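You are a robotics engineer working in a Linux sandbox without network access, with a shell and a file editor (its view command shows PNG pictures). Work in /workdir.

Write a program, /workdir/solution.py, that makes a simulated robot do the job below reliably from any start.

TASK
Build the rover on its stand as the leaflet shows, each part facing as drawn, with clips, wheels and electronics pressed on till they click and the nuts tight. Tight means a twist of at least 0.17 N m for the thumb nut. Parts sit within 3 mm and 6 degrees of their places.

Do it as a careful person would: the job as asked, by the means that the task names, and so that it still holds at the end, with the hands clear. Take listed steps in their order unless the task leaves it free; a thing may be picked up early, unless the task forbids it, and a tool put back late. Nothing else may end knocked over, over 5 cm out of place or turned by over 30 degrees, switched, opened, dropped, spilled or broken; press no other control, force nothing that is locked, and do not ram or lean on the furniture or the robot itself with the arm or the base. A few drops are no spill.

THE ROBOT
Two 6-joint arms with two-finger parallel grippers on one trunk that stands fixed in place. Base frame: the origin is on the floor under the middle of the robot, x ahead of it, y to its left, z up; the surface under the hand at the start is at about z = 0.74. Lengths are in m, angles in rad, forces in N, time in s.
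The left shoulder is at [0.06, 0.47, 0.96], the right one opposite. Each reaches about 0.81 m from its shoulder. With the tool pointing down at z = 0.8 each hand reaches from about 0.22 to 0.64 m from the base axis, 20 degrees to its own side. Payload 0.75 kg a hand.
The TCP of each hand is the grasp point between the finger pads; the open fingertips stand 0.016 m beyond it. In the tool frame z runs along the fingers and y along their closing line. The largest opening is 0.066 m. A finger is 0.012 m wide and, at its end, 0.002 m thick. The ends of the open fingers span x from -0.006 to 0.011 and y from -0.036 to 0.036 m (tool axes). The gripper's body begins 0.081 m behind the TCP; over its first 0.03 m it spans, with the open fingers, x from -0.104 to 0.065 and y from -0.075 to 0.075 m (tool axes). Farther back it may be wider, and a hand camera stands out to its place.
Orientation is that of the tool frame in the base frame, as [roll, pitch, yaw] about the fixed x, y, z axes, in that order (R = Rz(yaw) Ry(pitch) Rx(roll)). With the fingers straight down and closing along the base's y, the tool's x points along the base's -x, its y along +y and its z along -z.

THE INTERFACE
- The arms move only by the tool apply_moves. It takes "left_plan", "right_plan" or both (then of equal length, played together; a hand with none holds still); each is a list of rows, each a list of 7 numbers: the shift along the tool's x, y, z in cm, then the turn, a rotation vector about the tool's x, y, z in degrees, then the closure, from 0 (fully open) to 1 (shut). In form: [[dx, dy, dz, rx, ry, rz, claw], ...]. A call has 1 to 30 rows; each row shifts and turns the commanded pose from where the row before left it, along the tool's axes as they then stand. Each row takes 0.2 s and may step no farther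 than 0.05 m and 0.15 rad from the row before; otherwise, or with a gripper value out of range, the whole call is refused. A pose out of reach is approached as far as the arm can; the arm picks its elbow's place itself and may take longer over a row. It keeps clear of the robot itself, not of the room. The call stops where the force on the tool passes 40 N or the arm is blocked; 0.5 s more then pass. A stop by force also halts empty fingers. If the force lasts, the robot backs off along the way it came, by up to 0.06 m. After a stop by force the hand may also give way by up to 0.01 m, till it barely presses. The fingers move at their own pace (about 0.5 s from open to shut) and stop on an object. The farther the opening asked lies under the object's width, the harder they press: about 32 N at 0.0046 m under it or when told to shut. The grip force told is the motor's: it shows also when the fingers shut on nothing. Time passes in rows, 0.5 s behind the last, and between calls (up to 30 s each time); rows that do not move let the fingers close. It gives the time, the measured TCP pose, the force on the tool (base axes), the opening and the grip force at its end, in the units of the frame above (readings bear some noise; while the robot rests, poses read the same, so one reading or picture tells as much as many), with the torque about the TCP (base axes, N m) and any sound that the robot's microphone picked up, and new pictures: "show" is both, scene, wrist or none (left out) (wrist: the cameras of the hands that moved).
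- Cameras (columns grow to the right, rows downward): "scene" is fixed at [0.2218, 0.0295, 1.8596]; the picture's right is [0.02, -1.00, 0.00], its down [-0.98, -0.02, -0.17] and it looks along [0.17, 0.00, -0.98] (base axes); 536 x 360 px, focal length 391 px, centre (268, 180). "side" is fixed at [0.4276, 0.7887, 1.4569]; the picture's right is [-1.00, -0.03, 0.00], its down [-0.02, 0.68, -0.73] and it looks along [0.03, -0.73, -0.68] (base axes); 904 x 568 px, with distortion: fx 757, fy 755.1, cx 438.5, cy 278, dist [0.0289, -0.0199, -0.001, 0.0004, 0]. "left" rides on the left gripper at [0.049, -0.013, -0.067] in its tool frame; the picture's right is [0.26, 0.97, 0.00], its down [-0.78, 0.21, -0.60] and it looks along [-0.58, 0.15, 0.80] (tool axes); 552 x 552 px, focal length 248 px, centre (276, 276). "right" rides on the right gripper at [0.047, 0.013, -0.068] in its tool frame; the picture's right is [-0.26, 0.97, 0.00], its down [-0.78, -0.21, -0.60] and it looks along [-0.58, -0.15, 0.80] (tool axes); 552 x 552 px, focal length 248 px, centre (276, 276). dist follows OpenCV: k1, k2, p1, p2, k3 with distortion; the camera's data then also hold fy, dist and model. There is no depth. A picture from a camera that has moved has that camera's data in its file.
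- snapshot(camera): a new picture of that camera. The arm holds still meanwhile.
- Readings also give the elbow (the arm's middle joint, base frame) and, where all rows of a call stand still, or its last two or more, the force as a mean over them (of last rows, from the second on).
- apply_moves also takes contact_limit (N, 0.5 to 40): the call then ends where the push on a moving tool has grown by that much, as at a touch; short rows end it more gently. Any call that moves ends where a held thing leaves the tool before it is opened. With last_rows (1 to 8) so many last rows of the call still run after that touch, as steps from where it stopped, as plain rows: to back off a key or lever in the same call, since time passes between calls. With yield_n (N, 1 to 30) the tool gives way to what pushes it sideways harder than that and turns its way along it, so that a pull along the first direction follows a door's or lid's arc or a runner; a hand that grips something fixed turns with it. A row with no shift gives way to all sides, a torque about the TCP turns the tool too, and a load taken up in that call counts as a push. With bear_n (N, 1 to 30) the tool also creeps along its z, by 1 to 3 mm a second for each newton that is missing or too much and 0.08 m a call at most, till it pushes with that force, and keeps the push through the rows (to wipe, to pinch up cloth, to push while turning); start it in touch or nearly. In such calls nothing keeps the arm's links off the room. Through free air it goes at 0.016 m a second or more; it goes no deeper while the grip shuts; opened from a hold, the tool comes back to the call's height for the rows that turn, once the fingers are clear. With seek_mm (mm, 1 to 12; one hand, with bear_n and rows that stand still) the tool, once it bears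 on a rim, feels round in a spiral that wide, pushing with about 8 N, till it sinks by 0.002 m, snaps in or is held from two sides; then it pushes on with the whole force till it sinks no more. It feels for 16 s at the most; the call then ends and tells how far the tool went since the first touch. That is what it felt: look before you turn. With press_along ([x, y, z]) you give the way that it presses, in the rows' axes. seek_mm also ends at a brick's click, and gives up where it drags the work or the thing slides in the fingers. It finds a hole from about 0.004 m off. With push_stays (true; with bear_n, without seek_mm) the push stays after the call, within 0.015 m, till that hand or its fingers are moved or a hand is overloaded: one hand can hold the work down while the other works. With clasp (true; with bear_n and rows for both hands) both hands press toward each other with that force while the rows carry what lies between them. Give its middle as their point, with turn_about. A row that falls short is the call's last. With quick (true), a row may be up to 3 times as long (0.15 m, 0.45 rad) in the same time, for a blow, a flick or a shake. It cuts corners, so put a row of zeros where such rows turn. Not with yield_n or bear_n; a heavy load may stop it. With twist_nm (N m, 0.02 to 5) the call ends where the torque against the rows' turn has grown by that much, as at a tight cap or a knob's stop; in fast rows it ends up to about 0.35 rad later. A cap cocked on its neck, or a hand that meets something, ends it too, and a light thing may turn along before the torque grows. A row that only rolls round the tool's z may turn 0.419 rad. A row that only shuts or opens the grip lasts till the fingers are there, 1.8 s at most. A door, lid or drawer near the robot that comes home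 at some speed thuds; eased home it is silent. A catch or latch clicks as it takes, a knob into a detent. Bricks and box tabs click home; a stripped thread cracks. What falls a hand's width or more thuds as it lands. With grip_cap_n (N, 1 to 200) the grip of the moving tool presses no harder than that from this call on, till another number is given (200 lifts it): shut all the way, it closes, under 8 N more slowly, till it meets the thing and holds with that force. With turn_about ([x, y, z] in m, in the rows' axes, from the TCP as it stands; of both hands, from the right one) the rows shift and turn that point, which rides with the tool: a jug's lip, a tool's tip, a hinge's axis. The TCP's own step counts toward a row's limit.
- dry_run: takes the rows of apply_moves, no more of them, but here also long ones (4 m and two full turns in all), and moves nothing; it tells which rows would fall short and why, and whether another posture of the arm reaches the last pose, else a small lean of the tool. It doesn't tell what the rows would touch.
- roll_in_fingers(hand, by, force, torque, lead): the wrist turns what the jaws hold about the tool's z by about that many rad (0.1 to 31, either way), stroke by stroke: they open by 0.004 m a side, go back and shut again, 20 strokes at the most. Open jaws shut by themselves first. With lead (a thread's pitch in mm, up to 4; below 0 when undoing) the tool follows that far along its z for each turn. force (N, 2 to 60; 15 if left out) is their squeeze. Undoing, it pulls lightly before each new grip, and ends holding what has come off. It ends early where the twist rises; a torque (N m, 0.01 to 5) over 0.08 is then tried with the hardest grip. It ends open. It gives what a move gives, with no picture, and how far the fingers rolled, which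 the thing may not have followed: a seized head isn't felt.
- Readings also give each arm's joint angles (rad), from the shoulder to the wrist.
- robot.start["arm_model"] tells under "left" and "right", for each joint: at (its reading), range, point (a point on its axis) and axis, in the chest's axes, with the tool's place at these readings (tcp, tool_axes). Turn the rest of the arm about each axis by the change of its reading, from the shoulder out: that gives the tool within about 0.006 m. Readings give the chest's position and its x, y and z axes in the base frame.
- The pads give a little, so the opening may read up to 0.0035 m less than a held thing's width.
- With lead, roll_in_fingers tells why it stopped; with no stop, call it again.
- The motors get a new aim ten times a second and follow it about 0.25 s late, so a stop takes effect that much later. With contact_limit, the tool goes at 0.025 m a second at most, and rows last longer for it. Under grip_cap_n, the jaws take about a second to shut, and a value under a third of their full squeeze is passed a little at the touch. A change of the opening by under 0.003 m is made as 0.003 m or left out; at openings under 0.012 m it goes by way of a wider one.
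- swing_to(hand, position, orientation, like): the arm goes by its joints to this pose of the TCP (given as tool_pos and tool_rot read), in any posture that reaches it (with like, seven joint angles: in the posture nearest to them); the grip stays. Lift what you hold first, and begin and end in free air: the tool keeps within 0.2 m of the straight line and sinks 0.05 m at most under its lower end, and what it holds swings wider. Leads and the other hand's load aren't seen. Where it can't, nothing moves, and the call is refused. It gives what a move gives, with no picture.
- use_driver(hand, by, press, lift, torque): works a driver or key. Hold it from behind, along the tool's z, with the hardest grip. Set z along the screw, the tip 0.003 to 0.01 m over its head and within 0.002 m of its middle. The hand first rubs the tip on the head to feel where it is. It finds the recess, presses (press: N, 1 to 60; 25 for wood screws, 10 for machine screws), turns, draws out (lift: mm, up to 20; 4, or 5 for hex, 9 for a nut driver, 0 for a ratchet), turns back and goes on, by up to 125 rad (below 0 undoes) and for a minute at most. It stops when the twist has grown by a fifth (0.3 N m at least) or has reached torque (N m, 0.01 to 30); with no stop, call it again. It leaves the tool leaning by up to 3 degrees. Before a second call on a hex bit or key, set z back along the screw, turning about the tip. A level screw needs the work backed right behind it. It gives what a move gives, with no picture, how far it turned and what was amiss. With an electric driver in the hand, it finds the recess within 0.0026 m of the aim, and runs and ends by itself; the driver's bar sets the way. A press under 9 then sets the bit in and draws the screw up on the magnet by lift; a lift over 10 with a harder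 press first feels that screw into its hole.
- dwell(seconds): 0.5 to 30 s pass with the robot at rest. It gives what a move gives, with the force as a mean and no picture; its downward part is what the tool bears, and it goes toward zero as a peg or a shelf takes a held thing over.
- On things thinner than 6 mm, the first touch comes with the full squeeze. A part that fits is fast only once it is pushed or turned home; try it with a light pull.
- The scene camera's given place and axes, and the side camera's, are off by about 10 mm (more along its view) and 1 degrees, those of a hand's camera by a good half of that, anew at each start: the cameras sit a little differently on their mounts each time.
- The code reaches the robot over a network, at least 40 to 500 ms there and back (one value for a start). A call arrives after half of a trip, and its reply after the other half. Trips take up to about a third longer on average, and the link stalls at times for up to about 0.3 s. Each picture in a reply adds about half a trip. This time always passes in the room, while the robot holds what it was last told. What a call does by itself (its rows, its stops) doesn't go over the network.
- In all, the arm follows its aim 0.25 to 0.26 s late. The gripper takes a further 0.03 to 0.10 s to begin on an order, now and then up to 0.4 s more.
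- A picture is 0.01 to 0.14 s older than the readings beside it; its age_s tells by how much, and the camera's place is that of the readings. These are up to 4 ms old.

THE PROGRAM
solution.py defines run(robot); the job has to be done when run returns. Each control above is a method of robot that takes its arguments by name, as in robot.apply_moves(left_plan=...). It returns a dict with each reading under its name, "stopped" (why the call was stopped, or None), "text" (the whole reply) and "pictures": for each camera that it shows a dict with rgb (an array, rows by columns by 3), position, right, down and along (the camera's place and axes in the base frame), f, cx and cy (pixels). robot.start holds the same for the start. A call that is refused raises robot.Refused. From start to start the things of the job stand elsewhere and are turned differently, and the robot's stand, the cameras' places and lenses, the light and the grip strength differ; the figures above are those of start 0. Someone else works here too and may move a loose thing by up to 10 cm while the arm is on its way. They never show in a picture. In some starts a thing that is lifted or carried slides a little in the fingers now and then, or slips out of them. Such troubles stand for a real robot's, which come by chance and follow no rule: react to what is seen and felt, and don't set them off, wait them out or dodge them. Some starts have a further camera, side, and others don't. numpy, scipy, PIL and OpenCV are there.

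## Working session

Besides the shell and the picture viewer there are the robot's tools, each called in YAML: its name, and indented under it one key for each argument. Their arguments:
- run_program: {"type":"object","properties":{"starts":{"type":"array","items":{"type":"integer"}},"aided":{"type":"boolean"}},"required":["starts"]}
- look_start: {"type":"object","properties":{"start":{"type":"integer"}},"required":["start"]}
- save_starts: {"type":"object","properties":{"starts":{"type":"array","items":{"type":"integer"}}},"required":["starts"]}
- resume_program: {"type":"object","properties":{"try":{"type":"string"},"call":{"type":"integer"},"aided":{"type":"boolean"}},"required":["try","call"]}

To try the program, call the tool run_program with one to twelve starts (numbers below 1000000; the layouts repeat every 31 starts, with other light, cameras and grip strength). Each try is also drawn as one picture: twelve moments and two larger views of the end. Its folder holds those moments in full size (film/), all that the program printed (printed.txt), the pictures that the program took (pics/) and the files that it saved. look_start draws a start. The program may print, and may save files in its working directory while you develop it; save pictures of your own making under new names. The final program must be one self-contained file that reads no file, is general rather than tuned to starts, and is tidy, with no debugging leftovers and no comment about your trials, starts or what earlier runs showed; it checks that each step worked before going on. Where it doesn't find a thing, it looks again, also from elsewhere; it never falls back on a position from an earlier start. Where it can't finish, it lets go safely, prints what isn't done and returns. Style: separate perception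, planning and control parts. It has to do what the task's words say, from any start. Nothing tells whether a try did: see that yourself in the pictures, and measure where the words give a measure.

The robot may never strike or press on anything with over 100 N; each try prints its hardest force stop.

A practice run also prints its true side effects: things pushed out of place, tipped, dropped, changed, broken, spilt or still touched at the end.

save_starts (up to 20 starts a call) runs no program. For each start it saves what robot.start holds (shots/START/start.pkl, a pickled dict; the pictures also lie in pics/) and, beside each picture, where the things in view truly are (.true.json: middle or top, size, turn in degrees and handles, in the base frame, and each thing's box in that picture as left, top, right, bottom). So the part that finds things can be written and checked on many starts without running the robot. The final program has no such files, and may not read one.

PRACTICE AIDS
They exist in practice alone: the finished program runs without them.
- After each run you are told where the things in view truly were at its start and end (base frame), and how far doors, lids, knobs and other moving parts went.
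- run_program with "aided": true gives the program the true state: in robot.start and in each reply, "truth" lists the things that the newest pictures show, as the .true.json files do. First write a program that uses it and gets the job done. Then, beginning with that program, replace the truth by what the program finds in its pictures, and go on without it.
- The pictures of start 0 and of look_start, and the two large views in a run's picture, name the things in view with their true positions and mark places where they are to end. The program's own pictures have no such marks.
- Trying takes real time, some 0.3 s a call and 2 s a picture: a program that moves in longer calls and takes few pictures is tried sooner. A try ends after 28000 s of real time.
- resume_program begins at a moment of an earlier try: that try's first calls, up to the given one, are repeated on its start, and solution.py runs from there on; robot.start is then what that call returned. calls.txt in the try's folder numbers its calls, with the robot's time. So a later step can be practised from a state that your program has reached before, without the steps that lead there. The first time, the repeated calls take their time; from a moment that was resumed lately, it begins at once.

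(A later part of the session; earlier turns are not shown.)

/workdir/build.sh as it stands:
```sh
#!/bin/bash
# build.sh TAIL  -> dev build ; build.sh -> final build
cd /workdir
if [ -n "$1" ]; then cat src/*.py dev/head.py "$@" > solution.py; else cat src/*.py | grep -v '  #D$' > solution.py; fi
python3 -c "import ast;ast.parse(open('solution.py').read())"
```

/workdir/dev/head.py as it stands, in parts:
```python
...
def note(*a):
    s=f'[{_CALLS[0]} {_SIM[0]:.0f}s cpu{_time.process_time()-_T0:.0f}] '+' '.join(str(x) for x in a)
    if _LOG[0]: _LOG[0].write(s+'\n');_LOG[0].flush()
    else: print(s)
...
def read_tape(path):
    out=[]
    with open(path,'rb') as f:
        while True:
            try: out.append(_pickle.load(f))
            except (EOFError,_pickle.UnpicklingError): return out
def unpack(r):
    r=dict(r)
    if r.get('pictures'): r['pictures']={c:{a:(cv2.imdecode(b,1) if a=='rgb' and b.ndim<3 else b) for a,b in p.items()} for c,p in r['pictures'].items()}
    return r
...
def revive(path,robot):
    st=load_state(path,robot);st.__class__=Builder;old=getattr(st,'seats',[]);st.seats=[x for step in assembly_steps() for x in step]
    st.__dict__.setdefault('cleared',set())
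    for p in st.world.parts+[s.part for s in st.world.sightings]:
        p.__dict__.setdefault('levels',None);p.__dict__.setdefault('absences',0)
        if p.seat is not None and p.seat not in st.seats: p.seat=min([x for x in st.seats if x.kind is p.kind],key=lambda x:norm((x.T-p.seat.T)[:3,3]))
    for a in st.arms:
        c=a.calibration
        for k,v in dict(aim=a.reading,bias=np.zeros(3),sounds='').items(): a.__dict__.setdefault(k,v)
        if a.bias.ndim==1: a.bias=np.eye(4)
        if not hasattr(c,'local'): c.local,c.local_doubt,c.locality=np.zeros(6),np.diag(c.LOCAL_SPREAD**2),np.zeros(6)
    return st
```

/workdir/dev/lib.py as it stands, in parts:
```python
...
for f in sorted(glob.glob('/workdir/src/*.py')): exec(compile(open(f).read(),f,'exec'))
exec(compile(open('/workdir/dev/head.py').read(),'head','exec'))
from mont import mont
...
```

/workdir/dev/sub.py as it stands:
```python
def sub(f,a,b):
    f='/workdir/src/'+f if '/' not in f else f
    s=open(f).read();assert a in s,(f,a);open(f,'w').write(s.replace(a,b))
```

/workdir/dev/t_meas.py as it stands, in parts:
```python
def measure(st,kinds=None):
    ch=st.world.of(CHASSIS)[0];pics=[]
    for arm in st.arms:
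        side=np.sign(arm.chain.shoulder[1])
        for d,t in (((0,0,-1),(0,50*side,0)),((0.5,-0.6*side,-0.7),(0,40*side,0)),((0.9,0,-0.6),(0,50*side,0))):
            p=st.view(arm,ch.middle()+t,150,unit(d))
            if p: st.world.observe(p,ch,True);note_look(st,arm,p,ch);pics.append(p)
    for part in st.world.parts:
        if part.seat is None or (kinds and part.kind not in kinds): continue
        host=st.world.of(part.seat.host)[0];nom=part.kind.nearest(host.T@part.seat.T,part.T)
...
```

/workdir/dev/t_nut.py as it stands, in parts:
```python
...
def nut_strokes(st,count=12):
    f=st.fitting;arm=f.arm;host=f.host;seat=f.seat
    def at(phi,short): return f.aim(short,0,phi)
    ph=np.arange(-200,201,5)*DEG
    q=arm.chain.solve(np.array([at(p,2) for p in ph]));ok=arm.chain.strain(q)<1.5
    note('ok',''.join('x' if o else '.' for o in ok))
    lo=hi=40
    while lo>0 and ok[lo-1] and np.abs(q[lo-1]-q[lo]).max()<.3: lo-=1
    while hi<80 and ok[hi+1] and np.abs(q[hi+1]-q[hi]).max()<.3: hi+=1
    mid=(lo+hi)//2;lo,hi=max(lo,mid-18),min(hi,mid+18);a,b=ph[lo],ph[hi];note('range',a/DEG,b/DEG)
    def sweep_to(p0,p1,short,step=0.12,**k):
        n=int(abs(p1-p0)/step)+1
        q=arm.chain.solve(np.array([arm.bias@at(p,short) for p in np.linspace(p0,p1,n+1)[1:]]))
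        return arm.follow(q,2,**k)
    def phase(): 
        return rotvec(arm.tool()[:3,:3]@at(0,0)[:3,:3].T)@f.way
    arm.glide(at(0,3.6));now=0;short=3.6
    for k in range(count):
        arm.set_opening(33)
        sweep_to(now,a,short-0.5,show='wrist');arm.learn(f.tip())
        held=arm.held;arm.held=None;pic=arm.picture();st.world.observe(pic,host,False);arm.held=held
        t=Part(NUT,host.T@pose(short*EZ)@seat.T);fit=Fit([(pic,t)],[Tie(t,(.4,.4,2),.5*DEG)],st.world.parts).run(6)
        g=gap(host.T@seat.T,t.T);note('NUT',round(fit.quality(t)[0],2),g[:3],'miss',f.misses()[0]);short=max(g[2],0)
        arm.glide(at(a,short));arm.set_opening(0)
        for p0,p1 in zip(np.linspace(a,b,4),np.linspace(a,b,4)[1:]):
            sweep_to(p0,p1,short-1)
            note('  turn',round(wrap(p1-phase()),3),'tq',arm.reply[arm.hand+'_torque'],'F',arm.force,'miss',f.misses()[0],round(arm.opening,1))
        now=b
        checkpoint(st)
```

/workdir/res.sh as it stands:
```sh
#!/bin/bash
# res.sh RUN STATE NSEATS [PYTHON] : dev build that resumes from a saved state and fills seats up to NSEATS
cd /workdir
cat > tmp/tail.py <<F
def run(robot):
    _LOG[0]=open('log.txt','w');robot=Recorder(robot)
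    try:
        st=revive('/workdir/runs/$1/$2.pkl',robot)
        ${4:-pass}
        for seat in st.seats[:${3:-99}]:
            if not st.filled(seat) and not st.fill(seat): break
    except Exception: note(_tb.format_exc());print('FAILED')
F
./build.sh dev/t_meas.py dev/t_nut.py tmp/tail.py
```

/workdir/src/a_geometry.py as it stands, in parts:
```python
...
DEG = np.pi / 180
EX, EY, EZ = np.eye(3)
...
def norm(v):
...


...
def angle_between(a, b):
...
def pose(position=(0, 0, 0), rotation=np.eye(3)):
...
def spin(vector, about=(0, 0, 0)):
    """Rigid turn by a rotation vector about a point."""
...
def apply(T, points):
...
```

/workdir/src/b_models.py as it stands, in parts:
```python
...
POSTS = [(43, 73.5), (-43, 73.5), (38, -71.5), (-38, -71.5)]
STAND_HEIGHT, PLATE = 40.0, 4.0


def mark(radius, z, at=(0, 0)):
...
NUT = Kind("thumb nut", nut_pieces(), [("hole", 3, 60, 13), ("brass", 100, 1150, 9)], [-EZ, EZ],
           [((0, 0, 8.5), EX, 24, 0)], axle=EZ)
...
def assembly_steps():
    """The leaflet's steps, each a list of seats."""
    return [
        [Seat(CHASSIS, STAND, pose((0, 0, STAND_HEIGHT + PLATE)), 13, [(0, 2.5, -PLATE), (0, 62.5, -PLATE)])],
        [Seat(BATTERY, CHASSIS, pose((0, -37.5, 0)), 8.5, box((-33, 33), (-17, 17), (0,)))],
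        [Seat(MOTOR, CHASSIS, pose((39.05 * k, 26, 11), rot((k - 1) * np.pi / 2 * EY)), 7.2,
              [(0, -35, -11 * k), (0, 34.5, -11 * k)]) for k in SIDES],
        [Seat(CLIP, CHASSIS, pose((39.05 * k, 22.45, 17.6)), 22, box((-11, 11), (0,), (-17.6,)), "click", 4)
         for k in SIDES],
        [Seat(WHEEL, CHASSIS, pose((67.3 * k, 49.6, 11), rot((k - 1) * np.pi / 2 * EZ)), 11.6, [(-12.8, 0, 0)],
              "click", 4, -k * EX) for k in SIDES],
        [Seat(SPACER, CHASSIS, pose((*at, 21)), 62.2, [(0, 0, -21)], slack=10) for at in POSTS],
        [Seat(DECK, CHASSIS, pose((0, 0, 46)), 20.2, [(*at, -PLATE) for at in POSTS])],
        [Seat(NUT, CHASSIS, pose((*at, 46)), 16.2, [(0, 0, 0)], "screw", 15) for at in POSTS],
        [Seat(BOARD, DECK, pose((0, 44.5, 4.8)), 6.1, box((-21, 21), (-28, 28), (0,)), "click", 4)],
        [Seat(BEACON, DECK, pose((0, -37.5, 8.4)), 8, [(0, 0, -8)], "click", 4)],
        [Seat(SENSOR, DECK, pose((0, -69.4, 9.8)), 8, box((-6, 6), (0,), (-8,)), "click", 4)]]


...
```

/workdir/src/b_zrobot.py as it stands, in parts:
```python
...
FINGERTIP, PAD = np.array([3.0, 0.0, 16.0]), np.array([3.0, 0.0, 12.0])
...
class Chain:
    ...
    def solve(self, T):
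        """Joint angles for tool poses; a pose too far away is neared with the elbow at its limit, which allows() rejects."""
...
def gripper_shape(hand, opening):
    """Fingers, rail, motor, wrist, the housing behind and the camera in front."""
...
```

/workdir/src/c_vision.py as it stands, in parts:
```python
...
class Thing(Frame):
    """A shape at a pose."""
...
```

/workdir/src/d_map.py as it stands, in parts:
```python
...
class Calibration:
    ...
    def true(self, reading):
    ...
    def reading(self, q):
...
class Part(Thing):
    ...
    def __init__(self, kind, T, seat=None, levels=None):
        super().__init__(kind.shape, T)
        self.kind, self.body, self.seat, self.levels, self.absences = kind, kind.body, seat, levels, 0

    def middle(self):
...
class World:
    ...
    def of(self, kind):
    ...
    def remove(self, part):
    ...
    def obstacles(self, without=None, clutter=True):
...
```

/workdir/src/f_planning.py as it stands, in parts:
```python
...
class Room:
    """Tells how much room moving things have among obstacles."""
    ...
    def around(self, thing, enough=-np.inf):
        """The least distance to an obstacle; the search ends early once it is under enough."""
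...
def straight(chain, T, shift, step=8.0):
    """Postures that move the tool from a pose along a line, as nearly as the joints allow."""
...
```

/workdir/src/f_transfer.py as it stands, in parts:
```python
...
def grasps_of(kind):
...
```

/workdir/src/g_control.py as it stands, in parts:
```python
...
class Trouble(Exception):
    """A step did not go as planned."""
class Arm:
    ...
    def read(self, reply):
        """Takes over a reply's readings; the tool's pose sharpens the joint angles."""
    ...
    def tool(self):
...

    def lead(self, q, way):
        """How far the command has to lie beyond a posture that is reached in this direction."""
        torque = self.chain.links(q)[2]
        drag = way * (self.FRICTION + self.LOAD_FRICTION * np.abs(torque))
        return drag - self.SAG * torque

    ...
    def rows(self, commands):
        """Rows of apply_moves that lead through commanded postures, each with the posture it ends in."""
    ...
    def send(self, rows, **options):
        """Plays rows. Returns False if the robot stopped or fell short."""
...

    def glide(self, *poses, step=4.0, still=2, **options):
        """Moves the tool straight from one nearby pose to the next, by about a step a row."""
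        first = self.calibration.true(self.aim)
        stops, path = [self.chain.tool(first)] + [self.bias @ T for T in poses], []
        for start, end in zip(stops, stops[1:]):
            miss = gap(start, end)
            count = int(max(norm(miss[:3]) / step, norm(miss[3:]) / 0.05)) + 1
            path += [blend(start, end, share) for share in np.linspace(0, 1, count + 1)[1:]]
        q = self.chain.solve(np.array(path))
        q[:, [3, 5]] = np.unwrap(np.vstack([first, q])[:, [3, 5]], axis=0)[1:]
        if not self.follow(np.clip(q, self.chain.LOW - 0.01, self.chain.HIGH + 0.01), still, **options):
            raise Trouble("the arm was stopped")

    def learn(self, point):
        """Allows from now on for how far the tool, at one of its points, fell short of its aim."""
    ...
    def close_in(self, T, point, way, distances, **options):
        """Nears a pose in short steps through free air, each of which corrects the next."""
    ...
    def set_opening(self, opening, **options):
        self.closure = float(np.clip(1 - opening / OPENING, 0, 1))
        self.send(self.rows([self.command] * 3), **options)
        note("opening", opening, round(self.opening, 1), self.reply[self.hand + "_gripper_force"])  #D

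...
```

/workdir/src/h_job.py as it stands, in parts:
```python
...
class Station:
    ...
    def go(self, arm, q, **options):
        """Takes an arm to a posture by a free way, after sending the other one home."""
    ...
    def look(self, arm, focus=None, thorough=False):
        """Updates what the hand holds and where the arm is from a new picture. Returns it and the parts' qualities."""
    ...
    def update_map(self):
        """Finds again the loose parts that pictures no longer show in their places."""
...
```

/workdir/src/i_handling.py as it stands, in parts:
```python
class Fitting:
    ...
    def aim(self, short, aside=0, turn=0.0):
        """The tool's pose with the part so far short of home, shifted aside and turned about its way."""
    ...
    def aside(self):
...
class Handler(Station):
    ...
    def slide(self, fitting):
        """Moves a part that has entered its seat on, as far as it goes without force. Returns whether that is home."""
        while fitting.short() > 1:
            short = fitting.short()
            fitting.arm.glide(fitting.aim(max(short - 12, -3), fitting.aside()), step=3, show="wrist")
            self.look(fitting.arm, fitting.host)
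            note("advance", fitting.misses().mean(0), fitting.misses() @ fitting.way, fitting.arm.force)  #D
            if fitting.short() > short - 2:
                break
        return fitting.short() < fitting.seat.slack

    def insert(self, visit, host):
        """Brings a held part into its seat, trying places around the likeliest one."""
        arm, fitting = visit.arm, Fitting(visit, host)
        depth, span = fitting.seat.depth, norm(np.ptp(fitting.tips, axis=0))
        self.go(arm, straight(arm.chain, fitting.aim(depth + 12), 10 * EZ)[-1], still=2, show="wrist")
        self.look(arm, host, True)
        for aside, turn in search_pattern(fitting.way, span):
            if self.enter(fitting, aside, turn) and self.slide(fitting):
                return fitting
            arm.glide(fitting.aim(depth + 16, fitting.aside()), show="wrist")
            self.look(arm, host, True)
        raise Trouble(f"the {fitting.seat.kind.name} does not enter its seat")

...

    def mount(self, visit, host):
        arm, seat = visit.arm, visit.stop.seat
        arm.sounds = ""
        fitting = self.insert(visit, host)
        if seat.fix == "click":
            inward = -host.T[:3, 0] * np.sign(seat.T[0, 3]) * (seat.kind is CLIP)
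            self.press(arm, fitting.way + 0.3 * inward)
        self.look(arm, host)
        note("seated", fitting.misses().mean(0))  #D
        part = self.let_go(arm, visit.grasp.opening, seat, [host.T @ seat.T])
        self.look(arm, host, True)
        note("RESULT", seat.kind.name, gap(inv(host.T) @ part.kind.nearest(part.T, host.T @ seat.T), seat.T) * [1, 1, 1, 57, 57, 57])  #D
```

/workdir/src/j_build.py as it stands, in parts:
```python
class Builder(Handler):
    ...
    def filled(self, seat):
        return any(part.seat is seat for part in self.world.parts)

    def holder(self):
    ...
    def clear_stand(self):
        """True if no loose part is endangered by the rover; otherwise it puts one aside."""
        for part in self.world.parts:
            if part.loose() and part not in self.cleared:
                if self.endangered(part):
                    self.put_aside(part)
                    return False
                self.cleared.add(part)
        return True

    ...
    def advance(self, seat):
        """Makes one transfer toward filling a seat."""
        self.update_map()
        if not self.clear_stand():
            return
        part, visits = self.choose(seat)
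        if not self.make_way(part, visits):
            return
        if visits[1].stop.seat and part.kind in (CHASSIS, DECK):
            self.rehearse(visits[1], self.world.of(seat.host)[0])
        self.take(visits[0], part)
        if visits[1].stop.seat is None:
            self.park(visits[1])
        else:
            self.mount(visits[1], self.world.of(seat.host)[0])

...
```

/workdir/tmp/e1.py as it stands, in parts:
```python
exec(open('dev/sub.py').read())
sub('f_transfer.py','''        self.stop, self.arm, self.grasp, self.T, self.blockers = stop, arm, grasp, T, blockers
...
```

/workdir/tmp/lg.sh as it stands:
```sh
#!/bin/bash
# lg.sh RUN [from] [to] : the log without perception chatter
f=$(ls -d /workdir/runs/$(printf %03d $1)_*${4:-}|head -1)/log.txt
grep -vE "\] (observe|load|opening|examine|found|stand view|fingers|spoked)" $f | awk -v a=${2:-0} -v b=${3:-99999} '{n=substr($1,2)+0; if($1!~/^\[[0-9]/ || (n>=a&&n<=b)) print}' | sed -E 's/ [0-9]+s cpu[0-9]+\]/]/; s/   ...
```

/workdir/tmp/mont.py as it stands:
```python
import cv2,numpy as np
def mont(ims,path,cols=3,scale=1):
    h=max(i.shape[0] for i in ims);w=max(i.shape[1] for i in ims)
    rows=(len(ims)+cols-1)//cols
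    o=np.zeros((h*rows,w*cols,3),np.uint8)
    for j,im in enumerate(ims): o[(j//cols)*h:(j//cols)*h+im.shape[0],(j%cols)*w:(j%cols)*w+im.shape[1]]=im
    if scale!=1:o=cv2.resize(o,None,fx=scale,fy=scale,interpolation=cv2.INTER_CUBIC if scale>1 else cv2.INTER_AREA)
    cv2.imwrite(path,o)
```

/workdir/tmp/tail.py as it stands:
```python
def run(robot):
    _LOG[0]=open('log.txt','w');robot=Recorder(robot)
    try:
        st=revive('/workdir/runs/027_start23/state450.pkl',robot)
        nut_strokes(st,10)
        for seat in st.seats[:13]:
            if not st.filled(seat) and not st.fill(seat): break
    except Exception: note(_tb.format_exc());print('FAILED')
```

resume_program:
  try: "027_start23"
  call: 450

```text
start 23: the program ran to its end; ended at 1309 s after 71 calls; force stops 0; side effects: rover nut is still touched; picture: runs/028_start23/film.png
truly, at the start (base frame, m): rover chassis middle [0.357, 0.157, 0.784], turned -92.0 degrees; upper deck middle [0.465, -0.215, 0.767], turned 112.0 degrees; rover battery middle [0.28, -0.018, 0.75], turned 21.0 degrees; rover motor middle [0.238, 0.063, 0.751], turned 23.0 degrees; rover motor middle [0.25, -0.149, 0.751], turned 148.0 degrees; tall spacer middle [0.612, 0.25, 0.761], turned -140.0 degrees; tall spacer middle [0.487, 0.151, 0.761], turned -4.0 degrees; tall spacer middle [0.547, 0.078, 0.761], turned 103.0 degrees; tall spacer middle [0.33, 0.336, 0.761], turned 149.0 degrees; rover wheel middle [0.258, 0.294, 0.776], turned -171.0 degrees; motor clip middle [0.335, 0.048, 0.748], turned -112.0 degrees; rover wheel middle [0.267, -0.266, 0.776], turned 30.0 degrees; motor clip middle [0.235, -0.394, 0.748], turned 174.0 degrees; thumb nut middle [0.568, -0.437, 0.746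], turned -140.0 degrees; thumb nut middle [0.614, -0.351, 0.746], turned 77.0 degrees; thumb nut middle [0.457, -0.41, 0.746], turned 39.0 degrees
truly, at the end (base frame, m): rover chassis middle [0.424, -0.05, 0.805], turned -90.0 degrees; upper deck middle [0.424, -0.05, 0.842], turned -90.0 degrees; rover battery middle [0.387, -0.05, 0.795], turned 90.0 degrees; rover motor middle [0.45, -0.098, 0.795], turned 89.0 degrees; tall spacer middle [0.352, -0.088, 0.805], turned 108.0 degrees; tall spacer middle [0.497, -0.094, 0.805], turned 107.0 degrees; tall spacer middle [0.497, -0.007, 0.805], turned -56.0 degrees; rover wheel middle [0.474, 0.017, 0.794], turned 174.0 degrees; rover wheel middle [0.473, -0.118, 0.795], turned 0.0 degrees; motor clip middle [0.447, -0.089, 0.802], turned 90.0 degrees; thumb nut middle [0.568, -0.437, 0.746], turned -140.0 degrees; thumb nut middle [0.614, -0.351, 0.746], turned 77.0 degrees; thumb nut middle [0.457, -0.41, 0.746], turned 39.0 degrees; thumb nut middle [0.352, -0.088, 0.837], turned 101.0 degrees; control board middle [0.41, -0.538, 0.746], turned 116.0 degrees; signal beacon middle [0.317, -0.382, 0.751], turned -110.0 degrees
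```

```bash
cd /workdir && tmp/lg.sh 28 | grep -v checkp | head -70
```

```text
[450] ok x....xxxxxxxxxxxxxxxxxxxxxxxxxxxxxxxxxxxxxxxxxxxxxxxxxxxxxxxxxxxxxxxxxxxx....xxxx
[450] range -100.0 80.0
[453] NUT 0.78 [0.49 0.4 2.69] miss [-1.25 0.88 -4.41]
[456] turn 0.005 tq [0.15, -0.29, 0.09] F [-6.92 -9.44 0.74] miss [-0.25 0.63 -2.09] 22.7
[457] turn 0.006 tq [-0.14, -0.01, 0.11] F [ 9.07 10.58 -4.39] miss [-0.51 0.91 -2.09] 22.7
[458] turn 0.005 tq [-0.32, 0.16, 0.12] F [ 8.79 9.96 -2.88] miss [ 0.19 1.1 -1.65] 22.7
[460] NUT 0.79 [-0.12 0.43 2.91] miss [-0.16 0.34 -2.23]
[463] turn 0.005 tq [-0.2, -0.1, 0.09] F [-4.03 -4.99 2.18] miss [-0.31 0.96 -3.1 ] 22.7
[464] turn 0.008 tq [-0.25, 0.02, 0.07] F [ 9.73 11.76 0.23] miss [ 0.01 1.06 -3.05] 22.7
[465] turn 0.005 tq [-0.32, 0.24, 0.13] F [ 8.85 9.96 -0.28] miss [ 0.19 1.45 -2.68] 22.7
[467] NUT 0.79 [0.05 0.07 2.57] miss [ 0.96 1.39 -3.35]
[470] turn 0.013 tq [0.1, -0.08, 0.09] F [-5.73 -7.98 0.43] miss [-0.27 0.44 -1.49] 22.9
[471] turn 0.005 tq [-0.24, 0.07, 0.06] F [10.36 11.99 -3.05] miss [-1.23 1.32 -1.6 ] 22.9
[472] turn 0.001 tq [-0.36, 0.19, 0.13] F [ 8.57 9.44 -2.89] miss [-0.89 2.17 -1.26] 22.9
[474] NUT 0.76 [0.31 0.04 1.98] miss [ 0.59 0.45 -1.75]
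[477] turn 0.012 tq [0.17, -0.16, 0.1] F [-5.85 -8.52 0.76] miss [-0.2 0.44 -0.88] 22.9
[478] turn 0.003 tq [-0.28, 0.08, 0.04] F [10.46 12.09 -3.13] miss [-0.86 1.07 -0.4 ] 22.9
[479] turn 0.003 tq [-0.33, 0.17, 0.13] F [ 8.98 9.74 -3.14] miss [-0.05 0.52 -0.52] 22.9
[481] NUT 0.74 [-0.15 0.9 2.07] miss [ 0.76 0.47 -0.58]
[484] turn 0.006 tq [0.05, -0.23, 0.11] F [-6.96 -9.27 3.4 ] miss [-0.57 0.63 -2.87] 22.7
[485] turn 0.007 tq [-0.33, 0.1, 0.09] F [ 9.01 10.81 -0.13] miss [ 0.29 -0.65 -2.96] 22.7
[486] turn 0.006 tq [-0.34, 0.18, 0.16] F [8.01 8.76 0.19] miss [ 0.49 -0.17 -2.62] 22.7
[488] NUT 0.76 [-0.04 1.14 1.62] miss [ 0.37 1.44 -0.23]
[491] turn 0.008 tq [0.13, -0.17, 0.09] F [-6.39 -9.02 1.93] miss [-0.49 0.51 -1.73] 22.7
[492] turn 0.005 tq [-0.31, 0.06, 0.06] F [ 9.26 11.13 0.23] miss [-0.63 -0.17 -1.65] 22.6
[493] turn 0.005 tq [-0.18, 0.2, 0.04] F [ 8.62 9.79 -0.36] miss [ 0.23 0.11 -1.61] 22.5
[495] NUT 0.73 [0.32 0.94 1.09] miss [-1.1 1.11 -0.12]
[498] turn 0.011 tq [0.11, -0.06, 0.1] F [-5.82 -8.24 0.59] miss [-0.31 0.3 0.03] 22.4
[499] turn 0.007 tq [-0.13, -0.06, 0.12] F [ 8.21 9.09 -3.37] miss [-1.16 1.15 -0.22] 22.4
[500] turn 0.01 tq [-0.27, 0.03, 0.14] F [ 8.92 9.34 -2.85] miss [-0.73 1.87 -0.21] 22.4
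[502] NUT 0.73 [ 0.25 -0.18 -0.05] miss [ 0.4 1.17 -0.4 ]
[505] turn 0.014 tq [0.09, -0.12, 0.09] F [-5.19 -7.79 1.52] miss [-0.46 0.21 0.14] 22.4
[506] turn 0.01 tq [-0.27, 0.03, 0.08] F [10.46 11.77 -2.66] miss [-0.46 0.73 0.01] 22.4
[507] turn 0.005 tq [-0.19, 0.32, 0.03] F [ 8.94 9.55 -1.63] miss [-0.22 1.27 0.39] 22.4
[509] NUT 0.72 [ 0.25 0.28 -0.16] miss [-0.29 1.5 1.37]
[512] turn 0.013 tq [0.04, -0.06, 0.09] F [-6.28 -8.73 2.3 ] miss [-0.59 1.18 0.89] 22.4
[513] turn 0.007 tq [-0.33, 0.08, 0.08] F [ 9.32 11.32 -2.11] miss [-0.07 1.32 0.78] 22.4
[514] turn 0.007 tq [-0.3, 0.18, 0.11] F [ 8.46 9.08 -2.22] miss [0.66 0.69 1.07] 22.4
[516] NUT 0.72 [ 0.1 0.48 -0.39] miss [0.06 1.23 1.96]
[519] turn 0.011 tq [0.04, -0.17, 0.06] F [-5.84 -8.17 2.91] miss [-1.01 0.48 -0.12] 22.4
[520] turn 0.004 tq [-0.02, -0.3, 0.07] F [ 8.51 9.96 -0.12] miss [-1.33 0.74 -0.22] 22.4
[521] turn 0.006 tq [-0.29, 0.23, 0.14] F [9.23 9.1 0.08] miss [-0.36 1.03 -0.11] 22.4
```

```bash
cd /workdir && sed -i 's/    arm.glide(at(0,3.6));now=0;short=3.6/    now=phase();short=max(f.short(),0)/' dev/t_nut.py && ./res.sh 028_start23 state521 13 "nut_strokes(st,4)"
```

```text
(no output)
```

resume_program:
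  try: "028_start23"
  call: 521

```text
start 23: the program ran to its end; ended at 1390 s after 28 calls; force stops 0; side effects: rover nut is still touched; picture: runs/029_start23/film.png
truly, at the start (base frame, m): rover chassis middle [0.357, 0.157, 0.784], turned -92.0 degrees; upper deck middle [0.465, -0.215, 0.767], turned 112.0 degrees; rover battery middle [0.28, -0.018, 0.75], turned 21.0 degrees; rover motor middle [0.238, 0.063, 0.751], turned 23.0 degrees; rover motor middle [0.25, -0.149, 0.751], turned 148.0 degrees; tall spacer middle [0.612, 0.25, 0.761], turned -140.0 degrees; tall spacer middle [0.487, 0.151, 0.761], turned -4.0 degrees; tall spacer middle [0.547, 0.078, 0.761], turned 103.0 degrees; tall spacer middle [0.33, 0.336, 0.761], turned 149.0 degrees; rover wheel middle [0.258, 0.294, 0.776], turned -171.0 degrees; motor clip middle [0.335, 0.048, 0.748], turned -112.0 degrees; rover wheel middle [0.267, -0.266, 0.776], turned 30.0 degrees; motor clip middle [0.235, -0.394, 0.748], turned 174.0 degrees; thumb nut middle [0.568, -0.437, 0.746], turned -140.0 degrees; thumb nut middle [0.614, -0.351, 0.746], turned 77.0 degrees; thumb nut middle [0.457, -0.41, 0.746], turned 39.0 degrees
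truly, at the end (base frame, m): rover chassis middle [0.424, -0.05, 0.805], turned -91.0 degrees; upper deck middle [0.424, -0.05, 0.842], turned -91.0 degrees; rover battery middle [0.386, -0.05, 0.795], turned 89.0 degrees; rover motor middle [0.45, -0.097, 0.795], turned 91.0 degrees; tall spacer middle [0.352, -0.087, 0.805], turned 108.0 degrees; tall spacer middle [0.496, -0.094, 0.805], turned 106.0 degrees; tall spacer middle [0.498, -0.007, 0.805], turned -56.0 degrees; rover wheel middle [0.474, 0.018, 0.795], turned 176.0 degrees; rover wheel middle [0.473, -0.118, 0.795], turned 0.0 degrees; motor clip middle [0.446, -0.088, 0.802], turned 89.0 degrees; thumb nut middle [0.568, -0.437, 0.746], turned -140.0 degrees; thumb nut middle [0.614, -0.351, 0.746], turned 77.0 degrees; thumb nut middle [0.457, -0.41, 0.746], turned 39.0 degrees; thumb nut middle [0.352, -0.087, 0.836], turned 13.0 degrees; control board middle [0.41, -0.538, 0.746], turned 116.0 degrees; signal beacon middle [0.317, -0.382, 0.751], turned -110.0 degrees
```

```bash
cd /workdir && tmp/lg.sh 29 | grep -v checkp | head -70; python3 - <<'E'
exec(open('/workdir/dev/lib.py').read())
ims=[]
for n,name,k,r in read_tape('runs/029_start23/tape.pkl'):
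    if name!='start' and r.get('pictures'): ims.append(cv2.resize(unpack(r)['pictures']['right']['rgb'][130:330,180:380,::-1],None,fx=1.9,fy=1.9,interpolation=cv2.INTER_CUBIC))
os.remove('tmp/a.png');cv2.imwrite('tmp/a.png',np.hstack(ims[:4]))
E
```

```text
[521] ok x....xxxxxxxxxxxxxxxxxxxxxxxxxxxxxxxxxxxxxxxxxxxxxxxxxxxxxxxxxxxxxxxxxxxx....xxxx
[521] range -100.0 80.0
[523] NUT 0.71 [-0.05 0.77 -0.6 ] miss [1.1 0.76 1.26]
[526] turn 0.009 tq [0.15, -0.19, 0.09] F [-7.07 -9.77 3.44] miss [-0.28 0.24 -0.28] 22.4
[527] turn 0.009 tq [-0.38, 0.05, 0.09] F [ 8.64 10.51 0.07] miss [-0.22 0.69 -0.5 ] 22.4
[528] turn 0.008 tq [-0.17, 0.34, 0.06] F [8.72 9.82 0.29] miss [ 0.28 0.15 -0.41] 22.4
[530] NUT 0.72 [ 0.08 0.89 -0.94] miss [-0.09 1.5 0.93]
[533] turn 0.009 tq [-0.16, 0.15, 0.07] F [-3.95 -5.18 2.23] miss [-0.5 0.65 1.23] 22.5
[534] turn 0.012 tq [-0.22, 0.06, 0.12] F [ 9.53 11.33 -2.97] miss [-0.22 0.52 1.32] 22.4
[535] turn 0.014 tq [-0.31, 0.15, 0.1] F [ 9.1 10.05 -2.91] miss [0.3 0.49 1.4 ] 22.4
[537] NUT 0.73 [ 0.24 0.58 -1.42] miss [-0.21 1.4 2.02]
[540] turn 0.044 tq [0.09, -0.27, 0.31] F [-5.84 -7.79 -0.07] miss [ 0.07 -1.35 0.8 ] 22.4
[541] turn 0.06 tq [-0.35, 0.08, 0.43] F [ 4.32 5.88 -1.84] miss [5.67 1.04 0.87] 22.2
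[542] turn 0.044 tq [-0.2, 0.13, 0.21] F [ 6.52 11.61 -3.15] miss [10.57 -5.75 0.78] 16.3
[544] NUT 0.77 [ 0.69 -0.07 -2.2 ] miss [1.81 0.89 0.18]
[547] turn 0.027 tq [0.13, -0.16, 0.2] F [-6.4 -8.8 2.12] miss [ 0.69 -0.68 1.03] 22.4
[548] turn 0.037 tq [-0.1, 0.19, 0.29] F [ 9.23 11.53 -2.9 ] miss [ 1.48 -1.23 1.57] 22.4
[549] turn 0.036 tq [-0.2, 0.16, 0.34] F [ 9.37 11.23 -3.17] miss [ 1.98 -1.86 1.49] 22.4
```

View /workdir/tmp/a.png

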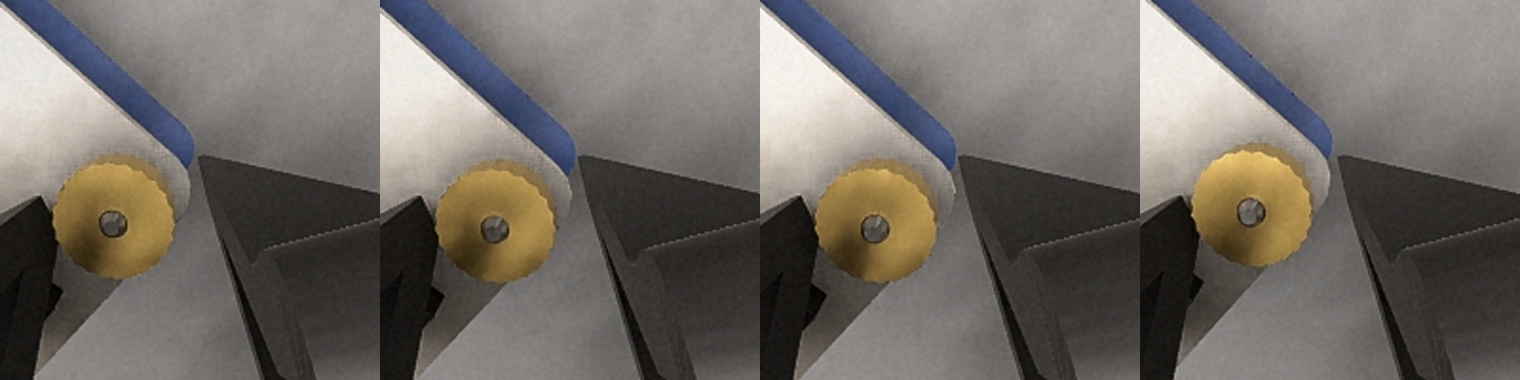

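```bash
cd /workdir
python3 - <<'E'
exec(open('dev/sub.py').read())
open('src/f_transfer.py','a').write('''

def plan_stroke(world, arms, nut):
    """The arm and its tool's poses, 10 degrees apart and in the nut's frame, for the best stroke that screws a nut on."""
    room, best = Room(world.obstacles(nut)), (np.inf, None, None)
    for arm, grasp in itertools.product(arms, grasps_of(NUT)):
        if grasp.T[2, 2] > -0.45:
            continue
        tools = np.array([spin(-k * 10 * DEG * EZ) @ pose(EZ) @ grasp.T for k in range(54)])
        q = arm.chain.solve(nut.T @ tools)
        strain = np.maximum(arm.chain.strain(q), arm.chain.strain(arm.chain.solve(pose(30 * EZ) @ nut.T @ tools)))

        @functools.lru_cache(maxsize=None)
        def clear(k, opening, rise):
            return room.around(Thing(gripper_shape(arm.hand, opening), pose(rise * EZ) @ nut.T @ tools[k]), 2) >= 2

        windows = [(4 / (j - i) ** 0.7 + strain[i:j + 1].mean() + 0.2 * strain[i:j + 1].max() + 1 + grasp.T[2, 2], i, j)
                   for i in range(36) for j in range(i + 3, i + 19) if np.abs(np.diff(q[i:j + 1], axis=0)).max() < 0.5]
        for cost, i, j in sorted(windows):
            if cost >= best[0]:
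                break
            if all(clear(k % 36, 24, -1) and clear(k % 36, 32, 9) for k in range(i, j + 1)) and clear(i, 32, -1):
                best = (cost, arm, tools[i:j + 1])
    note("stroke", round(best[0], 2), best[1] and (best[1].hand, len(best[2]), round(angle_between(best[2][0][:3, 2], -EZ) / DEG)))  #D
    return best[1:]
''')
sub('src/d_map.py','''        self.kind, self.body, self.seat, self.levels, self.absences = kind, kind.body, seat, levels, 0
''','''        self.kind, self.body, self.seat, self.levels = kind, kind.body, seat, levels
        self.absences, self.fast = 0, False
''')
sub('src/g_control.py','''    def lead(self, q, way):''','''    def torsion(self):
        """The torque about the vertical that the wrist's last joint feels, its friction included (N m)."""
        axis = self.tool()[:3, 2]
        return float(axis @ self.reply[self.hand + "_torque"] / axis[2])

    def lead(self, q, way):''')
sub('src/g_control.py','''    def glide(self, *poses, step=4.0, still=2, **options):''','''    def glide(self, *poses, step=4.0, turn=0.05, still=2, **options):''')
sub('src/g_control.py','norm(miss[3:]) / 0.05)) + 1','norm(miss[3:]) / turn)) + 1')
sub('src/g_control.py','self.send(self.rows([self.command] * 3), **options)\n        note("opening"','self.send(self.rows([self.command] * 2), **options)\n        note("opening"')
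sub('src/i_handling.py','''    def mount(self, visit, host):''','''    def regrip(self, arm, nut, height, path):
        """Takes the open fingers along a path over a nut on its post, and shuts them on it at the end."""
        arm.glide(*(pose((height + 9) * EZ) @ nut.T @ tool for tool in path), step=5, turn=0.18, show="wrist")
        arm.learn(PAD)
        self.look(arm, nut)
        arm.close_in(pose(height * EZ) @ nut.T @ path[-1], PAD, -EZ, [4, 0])
        note("regrip", apply(pose(height * EZ) @ nut.T @ path[-1], PAD) - apply(arm.tool(), PAD))  #D
        arm.set_opening(0)
        if abs(arm.opening - 22.6) > 2.5:
            raise Trouble("the thumb nut is not properly between the fingers")

    def screw(self, nut):
        """Turns a nut that sits on its post till the twist shows that it is tight."""
        arm, stroke = plan_stroke(self.world, self.arms, nut)
        if arm is None:
            raise Trouble("no hand can turn the thumb nut")
        arm.set_opening(32)
        self.go(arm, straight(arm.chain, nut.T @ stroke[0], 20 * EZ)[-1], still=2, show="wrist")
        self.look(arm, nut, True)
        pieces = np.array_split(np.arange(1, len(stroke)), np.ceil((len(stroke) - 1) / 4))
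        free, twists, turned, at = [[0.09 / -stroke[0][2, 2]] for _ in pieces], [], 0.0, 0
        while len(twists) < 3 and max(twists, default=0) < 0.28:
            if turned > 90:
                raise Trouble("the thumb nut does not get tight")
            height = max(nut.seat.slack - 2 - turned * THREAD_LEAD, 0) + (nut.levels[0] - nut.T)[2, 3]
            self.regrip(arm, nut, height, stroke[at::-1])
            for piece, readings in zip(pieces, free):
                arm.glide(*(pose((height - 1) * EZ) @ nut.T @ tool for tool in stroke[piece]), turn=0.1)
                at, turned, twist_now = piece[-1], turned + len(piece) * 10 * DEG, arm.torsion() - np.median(readings)
                note("turn", round(turned, 1), round(arm.torsion(), 2), round(twist_now, 2), apply(pose(height * EZ) @ nut.T @ stroke[at], PAD) - apply(arm.tool(), PAD), round(arm.opening, 1))  #D
                if twist_now > 0.11:
                    twists.append(twist_now)
                    break
                readings.append(arm.torsion())
                twists.clear()
            arm.set_opening(32)
        arm.glide(pose(30 * EZ) @ arm.tool(), show="wrist")
        self.look(arm, nut, True)
        nut.fast = True

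    def mount(self, visit, host):''')
sub('src/i_handling.py','''        self.look(arm, host, True)
        note("RESULT"''','''        self.look(arm, host, True)
        part.fast = seat.fix != "screw"
        note("RESULT"''')
sub('src/i_handling.py','''        while fitting.short() > 1:
            short = fitting.short()
            fitting.arm.glide(fitting.aim(max(short - 12, -3), fitting.aside()), step=3, show="wrist")''','''        end = fitting.seat.slack - 2 if fitting.seat.fix == "screw" else 0
        while fitting.short() > end + 1:
            short = fitting.short()
            fitting.arm.glide(fitting.aim(max(short - 12, end - 3), fitting.aside()), step=3, show="wrist")''')
sub('src/b_models.py','[(0, 0, 0)], "screw", 15)','[(0, 0, 0)], "screw", 6)')
sub('src/b_models.py','STAND_HEIGHT, PLATE = 40.0, 4.0\n','STAND_HEIGHT, PLATE = 40.0, 4.0\nTHREAD_LEAD = 0.8 / (2 * np.pi)\n')
sub('src/j_build.py','''        return any(part.seat is seat for part in self.world.parts)
''','''        return any(part.seat is seat and part.fast for part in self.world.parts)
''')
sub('src/j_build.py','''        self.update_map()
        if not self.clear_stand():''','''        for part in self.world.parts:
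            if part.seat is seat:
                return self.screw(part)
        self.update_map()
        if not self.clear_stand():''')
sub('dev/head.py',"p.__dict__.setdefault('absences',0)","p.__dict__.setdefault('absences',0);p.__dict__.setdefault('fast',p.seat is not None)")
E
grep -h -A8 '"thumb nut"' shots/23/pics/*scene.true.json | tr -d ' \n' | cut -c1-300
./res.sh 026_start23 state434 14
```

```text
{"time_s":0.0,"things":[{"name":"roverchassis","centre":[0.357,0.157,0.784],"size":[0.105,0.167,0.083],"yaw":-92.0,"tilt":0,"foot_top_z":[0.743,0.826],"box":[195,106,245,153]},{"name":"upperdeck","centre":[0.465,-0.215,0.767],"size":[0.105,0.167,0.032],"yaw":112.0,"tilt":7,"foot_top_z":[0.74,0.794],
```

resume_program:
  try: "026_start23"
  call: 434

```text
start 23: the program ran to its end; ended at 1509 s after 174 calls; force stops 0; side effects: none; picture: runs/030_start23/film.png
truly, at the start (base frame, m): rover chassis middle [0.357, 0.157, 0.784], turned -92.0 degrees; upper deck middle [0.465, -0.215, 0.767], turned 112.0 degrees; rover battery middle [0.28, -0.018, 0.75], turned 21.0 degrees; rover motor middle [0.238, 0.063, 0.751], turned 23.0 degrees; rover motor middle [0.25, -0.149, 0.751], turned 148.0 degrees; tall spacer middle [0.612, 0.25, 0.761], turned -140.0 degrees; tall spacer middle [0.487, 0.151, 0.761], turned -4.0 degrees; tall spacer middle [0.547, 0.078, 0.761], turned 103.0 degrees; tall spacer middle [0.33, 0.336, 0.761], turned 149.0 degrees; rover wheel middle [0.258, 0.294, 0.776], turned -171.0 degrees; motor clip middle [0.335, 0.048, 0.748], turned -112.0 degrees; rover wheel middle [0.267, -0.266, 0.776], turned 30.0 degrees; motor clip middle [0.235, -0.394, 0.748], turned 174.0 degrees; thumb nut middle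 [0.568, -0.437, 0.746], turned -140.0 degrees; thumb nut middle [0.614, -0.351, 0.746], turned 77.0 degrees; thumb nut middle [0.457, -0.41, 0.746], turned 39.0 degrees
truly, at the end (base frame, m): rover chassis middle [0.425, -0.05, 0.804], turned -91.0 degrees; upper deck middle [0.425, -0.05, 0.842], turned -91.0 degrees; rover battery middle [0.388, -0.049, 0.794], turned 89.0 degrees; rover motor middle [0.45, -0.097, 0.795], turned 98.0 degrees; tall spacer middle [0.353, -0.086, 0.805], turned 108.0 degrees; tall spacer middle [0.498, -0.094, 0.805], turned 105.0 degrees; tall spacer middle [0.499, -0.008, 0.805], turned -59.0 degrees; rover wheel middle [0.475, 0.018, 0.794], turned 174.0 degrees; rover wheel middle [0.474, -0.118, 0.795], turned -1.0 degrees; motor clip middle [0.447, -0.088, 0.802], turned 89.0 degrees; thumb nut middle [0.568, -0.437, 0.746], turned -140.0 degrees; thumb nut middle [0.614, -0.351, 0.746], turned 77.0 degrees; thumb nut middle [0.457, -0.41, 0.746], turned 39.0 degrees; thumb nut middle [0.498, -0.094, 0.836], turned -148.0 degrees; control board middle [0.41, -0.538, 0.746], turned 116.0 degrees; signal beacon middle [0.317, -0.382, 0.751], turned -110.0 degrees
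```

```bash
cd /workdir; tmp/lg.sh 30 | grep -v checkp | awk '/turn/{printf "%s/%s/%s ",$3,$4,$5;next}{print}' | head -70
```

```text
[434] plan thumb nut 3.5 | r w24 [ 625. -453. 740.] tilt 5 | r w24 [501. -93. 830.] tilt 5 
[437] pinpoint thumb nut 0.89 1.3
[441] at grasp [-0.61 0.63 0.33]
[442] settle 0.82 [ 1.25 0.43 0.38 0.54 0.29 -6.63] pinch at [ 2.31 -0.2 11.91]
[448] before [ -0.15 -0.45 -18.14] [-0.14 -0.06 0.05]
[449] probe [0. 0. 0.] 0.0 [ -0.36 -0.23 -10.64] [10.64] [0.86 0.3 3.42]
[450] advance [-0.57 -0.31 -3.62] [3.62] [1.14 0.57 6.51]
[451] seated [-0.49 -0.15 -3.52]
[454] RESULT thumb nut [-0.34 -0.33 -1.79 0.12 0.15 -0. ]
[454] stroke 0.62 ('right', 19, 5)
[460] regrip [-0.88 -0.25 -2.04]
0.7/0.0/-0.09 1.4/0.04/-0.05 2.1/0.06/-0.04 2.6/0.04/-0.06 3.1/0.0/-0.09 [471] regrip [-0.31 -0.11 -0.36]
3.8/0.01/-0.04 4.5/0.05/-0.01 5.2/0.0/-0.07 5.8/0.04/-0.03 6.3/0.06/0.01 [482] regrip [-0.38 -1. -0.91]
7.0/0.01/-0.0 7.7/0.06/0.01 8.4/0.04/-0.01 8.9/0.05/0.02 9.4/0.05/-0.01 [493] regrip [0.33 0.71 2.18]
10.1/0.05/0.04 10.8/0.02/-0.04 11.5/-0.01/-0.06 12.0/-0.01/-0.05 12.6/0.03/-0.02 [504] regrip [ 0.18 -0.37 0.51]
13.3/0.05/0.04 14.0/0.07/0.02 14.7/0.02/-0.03 15.2/0.07/0.03 15.7/0.03/-0.02 [515] regrip [-0.5 -0.54 -2.2 ]
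16.4/0.05/0.02 17.1/0.05/-0.01 17.8/0.06/0.03 18.3/0.07/0.02 18.8/0.02/-0.02 [526] regrip [-1.46 -0.37 -1.41]
19.5/0.04/-0.01 20.2/-0.0/-0.05 20.9/0.02/-0.03 21.5/0.06/0.01 22.0/-0.0/-0.04 [537] regrip [-0.77 -0.47 -1.61]
22.7/0.02/-0.02 23.4/0.06/0.0 24.1/0.05/0.02 24.6/0.01/-0.05 25.1/-0.01/-0.04 [548] regrip [0.87 0.04 0.95]
25.8/-0.0/-0.04 26.5/0.01/-0.04 27.2/0.01/-0.04 27.8/0.01/-0.04 28.3/-0.0/-0.03 [559] regrip [ 0.25 -0.79 -1.1 ]
29.0/0.03/0.0 29.7/0.03/-0.02 30.4/0.04/0.01 30.9/0.02/-0.03 31.4/-0.0/-0.03 [570] regrip [-0.04 -0.49 0.88]
32.1/0.05/0.01 32.8/0.04/-0.01 33.5/0.08/0.05 34.0/0.03/-0.0 34.6/0.04/0.03 [581] regrip [0.72 0.69 1.94]
35.3/0.05/0.01 36.0/0.04/-0.0 36.7/0.03/-0.01 37.2/0.03/-0.01 37.7/0.09/0.06 [592] regrip [-1.19 -0.78 -2.55]
38.4/0.17/0.13 [598] regrip [ 0.8 -0.45 -0.8 ]
39.1/0.21/0.17 [604] regrip [0.46 1.92 3.1 ]
39.8/0.22/0.18 
```

```bash
cd /workdir && ls runs/030_start23/*.pkl && grep -h '"thumb nut"' shots/23/pics/*scene.true.json | python3 -c "
import json,sys
d=json.load(open([f for f in __import__('glob').glob('/workdir/shots/23/pics/*scene.true.json')][0]))
print([t for t in d['things'] if 'nut' in t['name']][:1])"
cat > dev/t_nut.py <<'E'
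def nut_curve(st):
    nut=[p for p in st.world.of(NUT) if p.seat][0]
    arm,stroke=plan_stroke(st.world,st.arms,nut)
    arm.set_opening(32)
    st.go(arm, straight(arm.chain, nut.T @ stroke[-1], 20 * EZ)[-1], still=2, show="wrist");st.look(arm,nut,True)
    def yaw():
        t=[t for t in arm.reply.get('truth',[]) if 'nut' in t['name'] and t['centre'][2]>0.8]
        return (t[0]['yaw'],t[0]['centre'][2]) if t else None
    def go(ks,h):
        for k in ks:
            arm.glide(pose(h*EZ)@nut.T@stroke[k],turn=0.1,still=1,show='wrist')
            note(k*10,'defl %.3f'%(arm.command[5]-arm.reading[5]),'tors %.2f'%arm.torsion(),yaw(),(apply(nut.T@stroke[k],PAD)-apply(arm.tool(),PAD)).round(1),round(arm.opening,1),arm.reply[arm.hand+'_gripper_force'])
    st.regrip(arm,nut,1,stroke[-1:])
    go([17,16,15,14,13,12,10,8,6,4],1)
    go(range(5,19),0)
    arm.set_opening(32);st.regrip(arm,nut,-1,stroke[:0:-1])
    go(range(2,9),-1)
E
./res.sh 030_start23 state608 13 "nut_curve(st)"
```

```text
runs/030_start23/state454.pkl
runs/030_start23/state608.pkl
runs/030_start23/tape.pkl
[{'name': 'thumb nut', 'centre': [0.568, -0.437, 0.746], 'size': [0.024, 0.024, 0.013], 'yaw': -140.0, 'tilt': 0, 'foot_top_z': [0.74, 0.753], 'box': [402, 154, 410, 162]}]
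```

resume_program:
  try: "030_start23"
  call: 608
  aided: true

```text
start 23: the program ran to its end; ended at 1590 s after 44 calls; force stops 0; side effects: rover nut is still touched; picture: runs/031_start23/film.png
truly, at the start (base frame, m): rover chassis middle [0.357, 0.157, 0.784], turned -92.0 degrees; upper deck middle [0.465, -0.215, 0.767], turned 112.0 degrees; rover battery middle [0.28, -0.018, 0.75], turned 21.0 degrees; rover motor middle [0.238, 0.063, 0.751], turned 23.0 degrees; rover motor middle [0.25, -0.149, 0.751], turned 148.0 degrees; tall spacer middle [0.612, 0.25, 0.761], turned -140.0 degrees; tall spacer middle [0.487, 0.151, 0.761], turned -4.0 degrees; tall spacer middle [0.547, 0.078, 0.761], turned 103.0 degrees; tall spacer middle [0.33, 0.336, 0.761], turned 149.0 degrees; rover wheel middle [0.258, 0.294, 0.776], turned -171.0 degrees; motor clip middle [0.335, 0.048, 0.748], turned -112.0 degrees; rover wheel middle [0.267, -0.266, 0.776], turned 30.0 degrees; motor clip middle [0.235, -0.394, 0.748], turned 174.0 degrees; thumb nut middle [0.568, -0.437, 0.746], turned -140.0 degrees; thumb nut middle [0.614, -0.351, 0.746], turned 77.0 degrees; thumb nut middle [0.457, -0.41, 0.746], turned 39.0 degrees
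truly, at the end (base frame, m): rover chassis middle [0.425, -0.05, 0.804], turned -91.0 degrees; upper deck middle [0.425, -0.05, 0.842], turned -91.0 degrees; rover battery middle [0.387, -0.049, 0.794], turned 89.0 degrees; rover motor middle [0.45, -0.097, 0.795], turned 98.0 degrees; tall spacer middle [0.352, -0.086, 0.805], turned 108.0 degrees; tall spacer middle [0.498, -0.094, 0.805], turned 105.0 degrees; tall spacer middle [0.499, -0.008, 0.805], turned -59.0 degrees; rover wheel middle [0.475, 0.018, 0.794], turned 173.0 degrees; rover wheel middle [0.473, -0.118, 0.795], turned -1.0 degrees; motor clip middle [0.447, -0.088, 0.802], turned 89.0 degrees; thumb nut middle [0.568, -0.437, 0.746], turned -140.0 degrees; thumb nut middle [0.614, -0.351, 0.746], turned 77.0 degrees; thumb nut middle [0.457, -0.41, 0.746], turned 39.0 degrees; thumb nut middle [0.497, -0.094, 0.836], turned -148.0 degrees; control board middle [0.41, -0.538, 0.746], turned 116.0 degrees; signal beacon middle [0.317, -0.382, 0.751], turned -110.0 degrees
```

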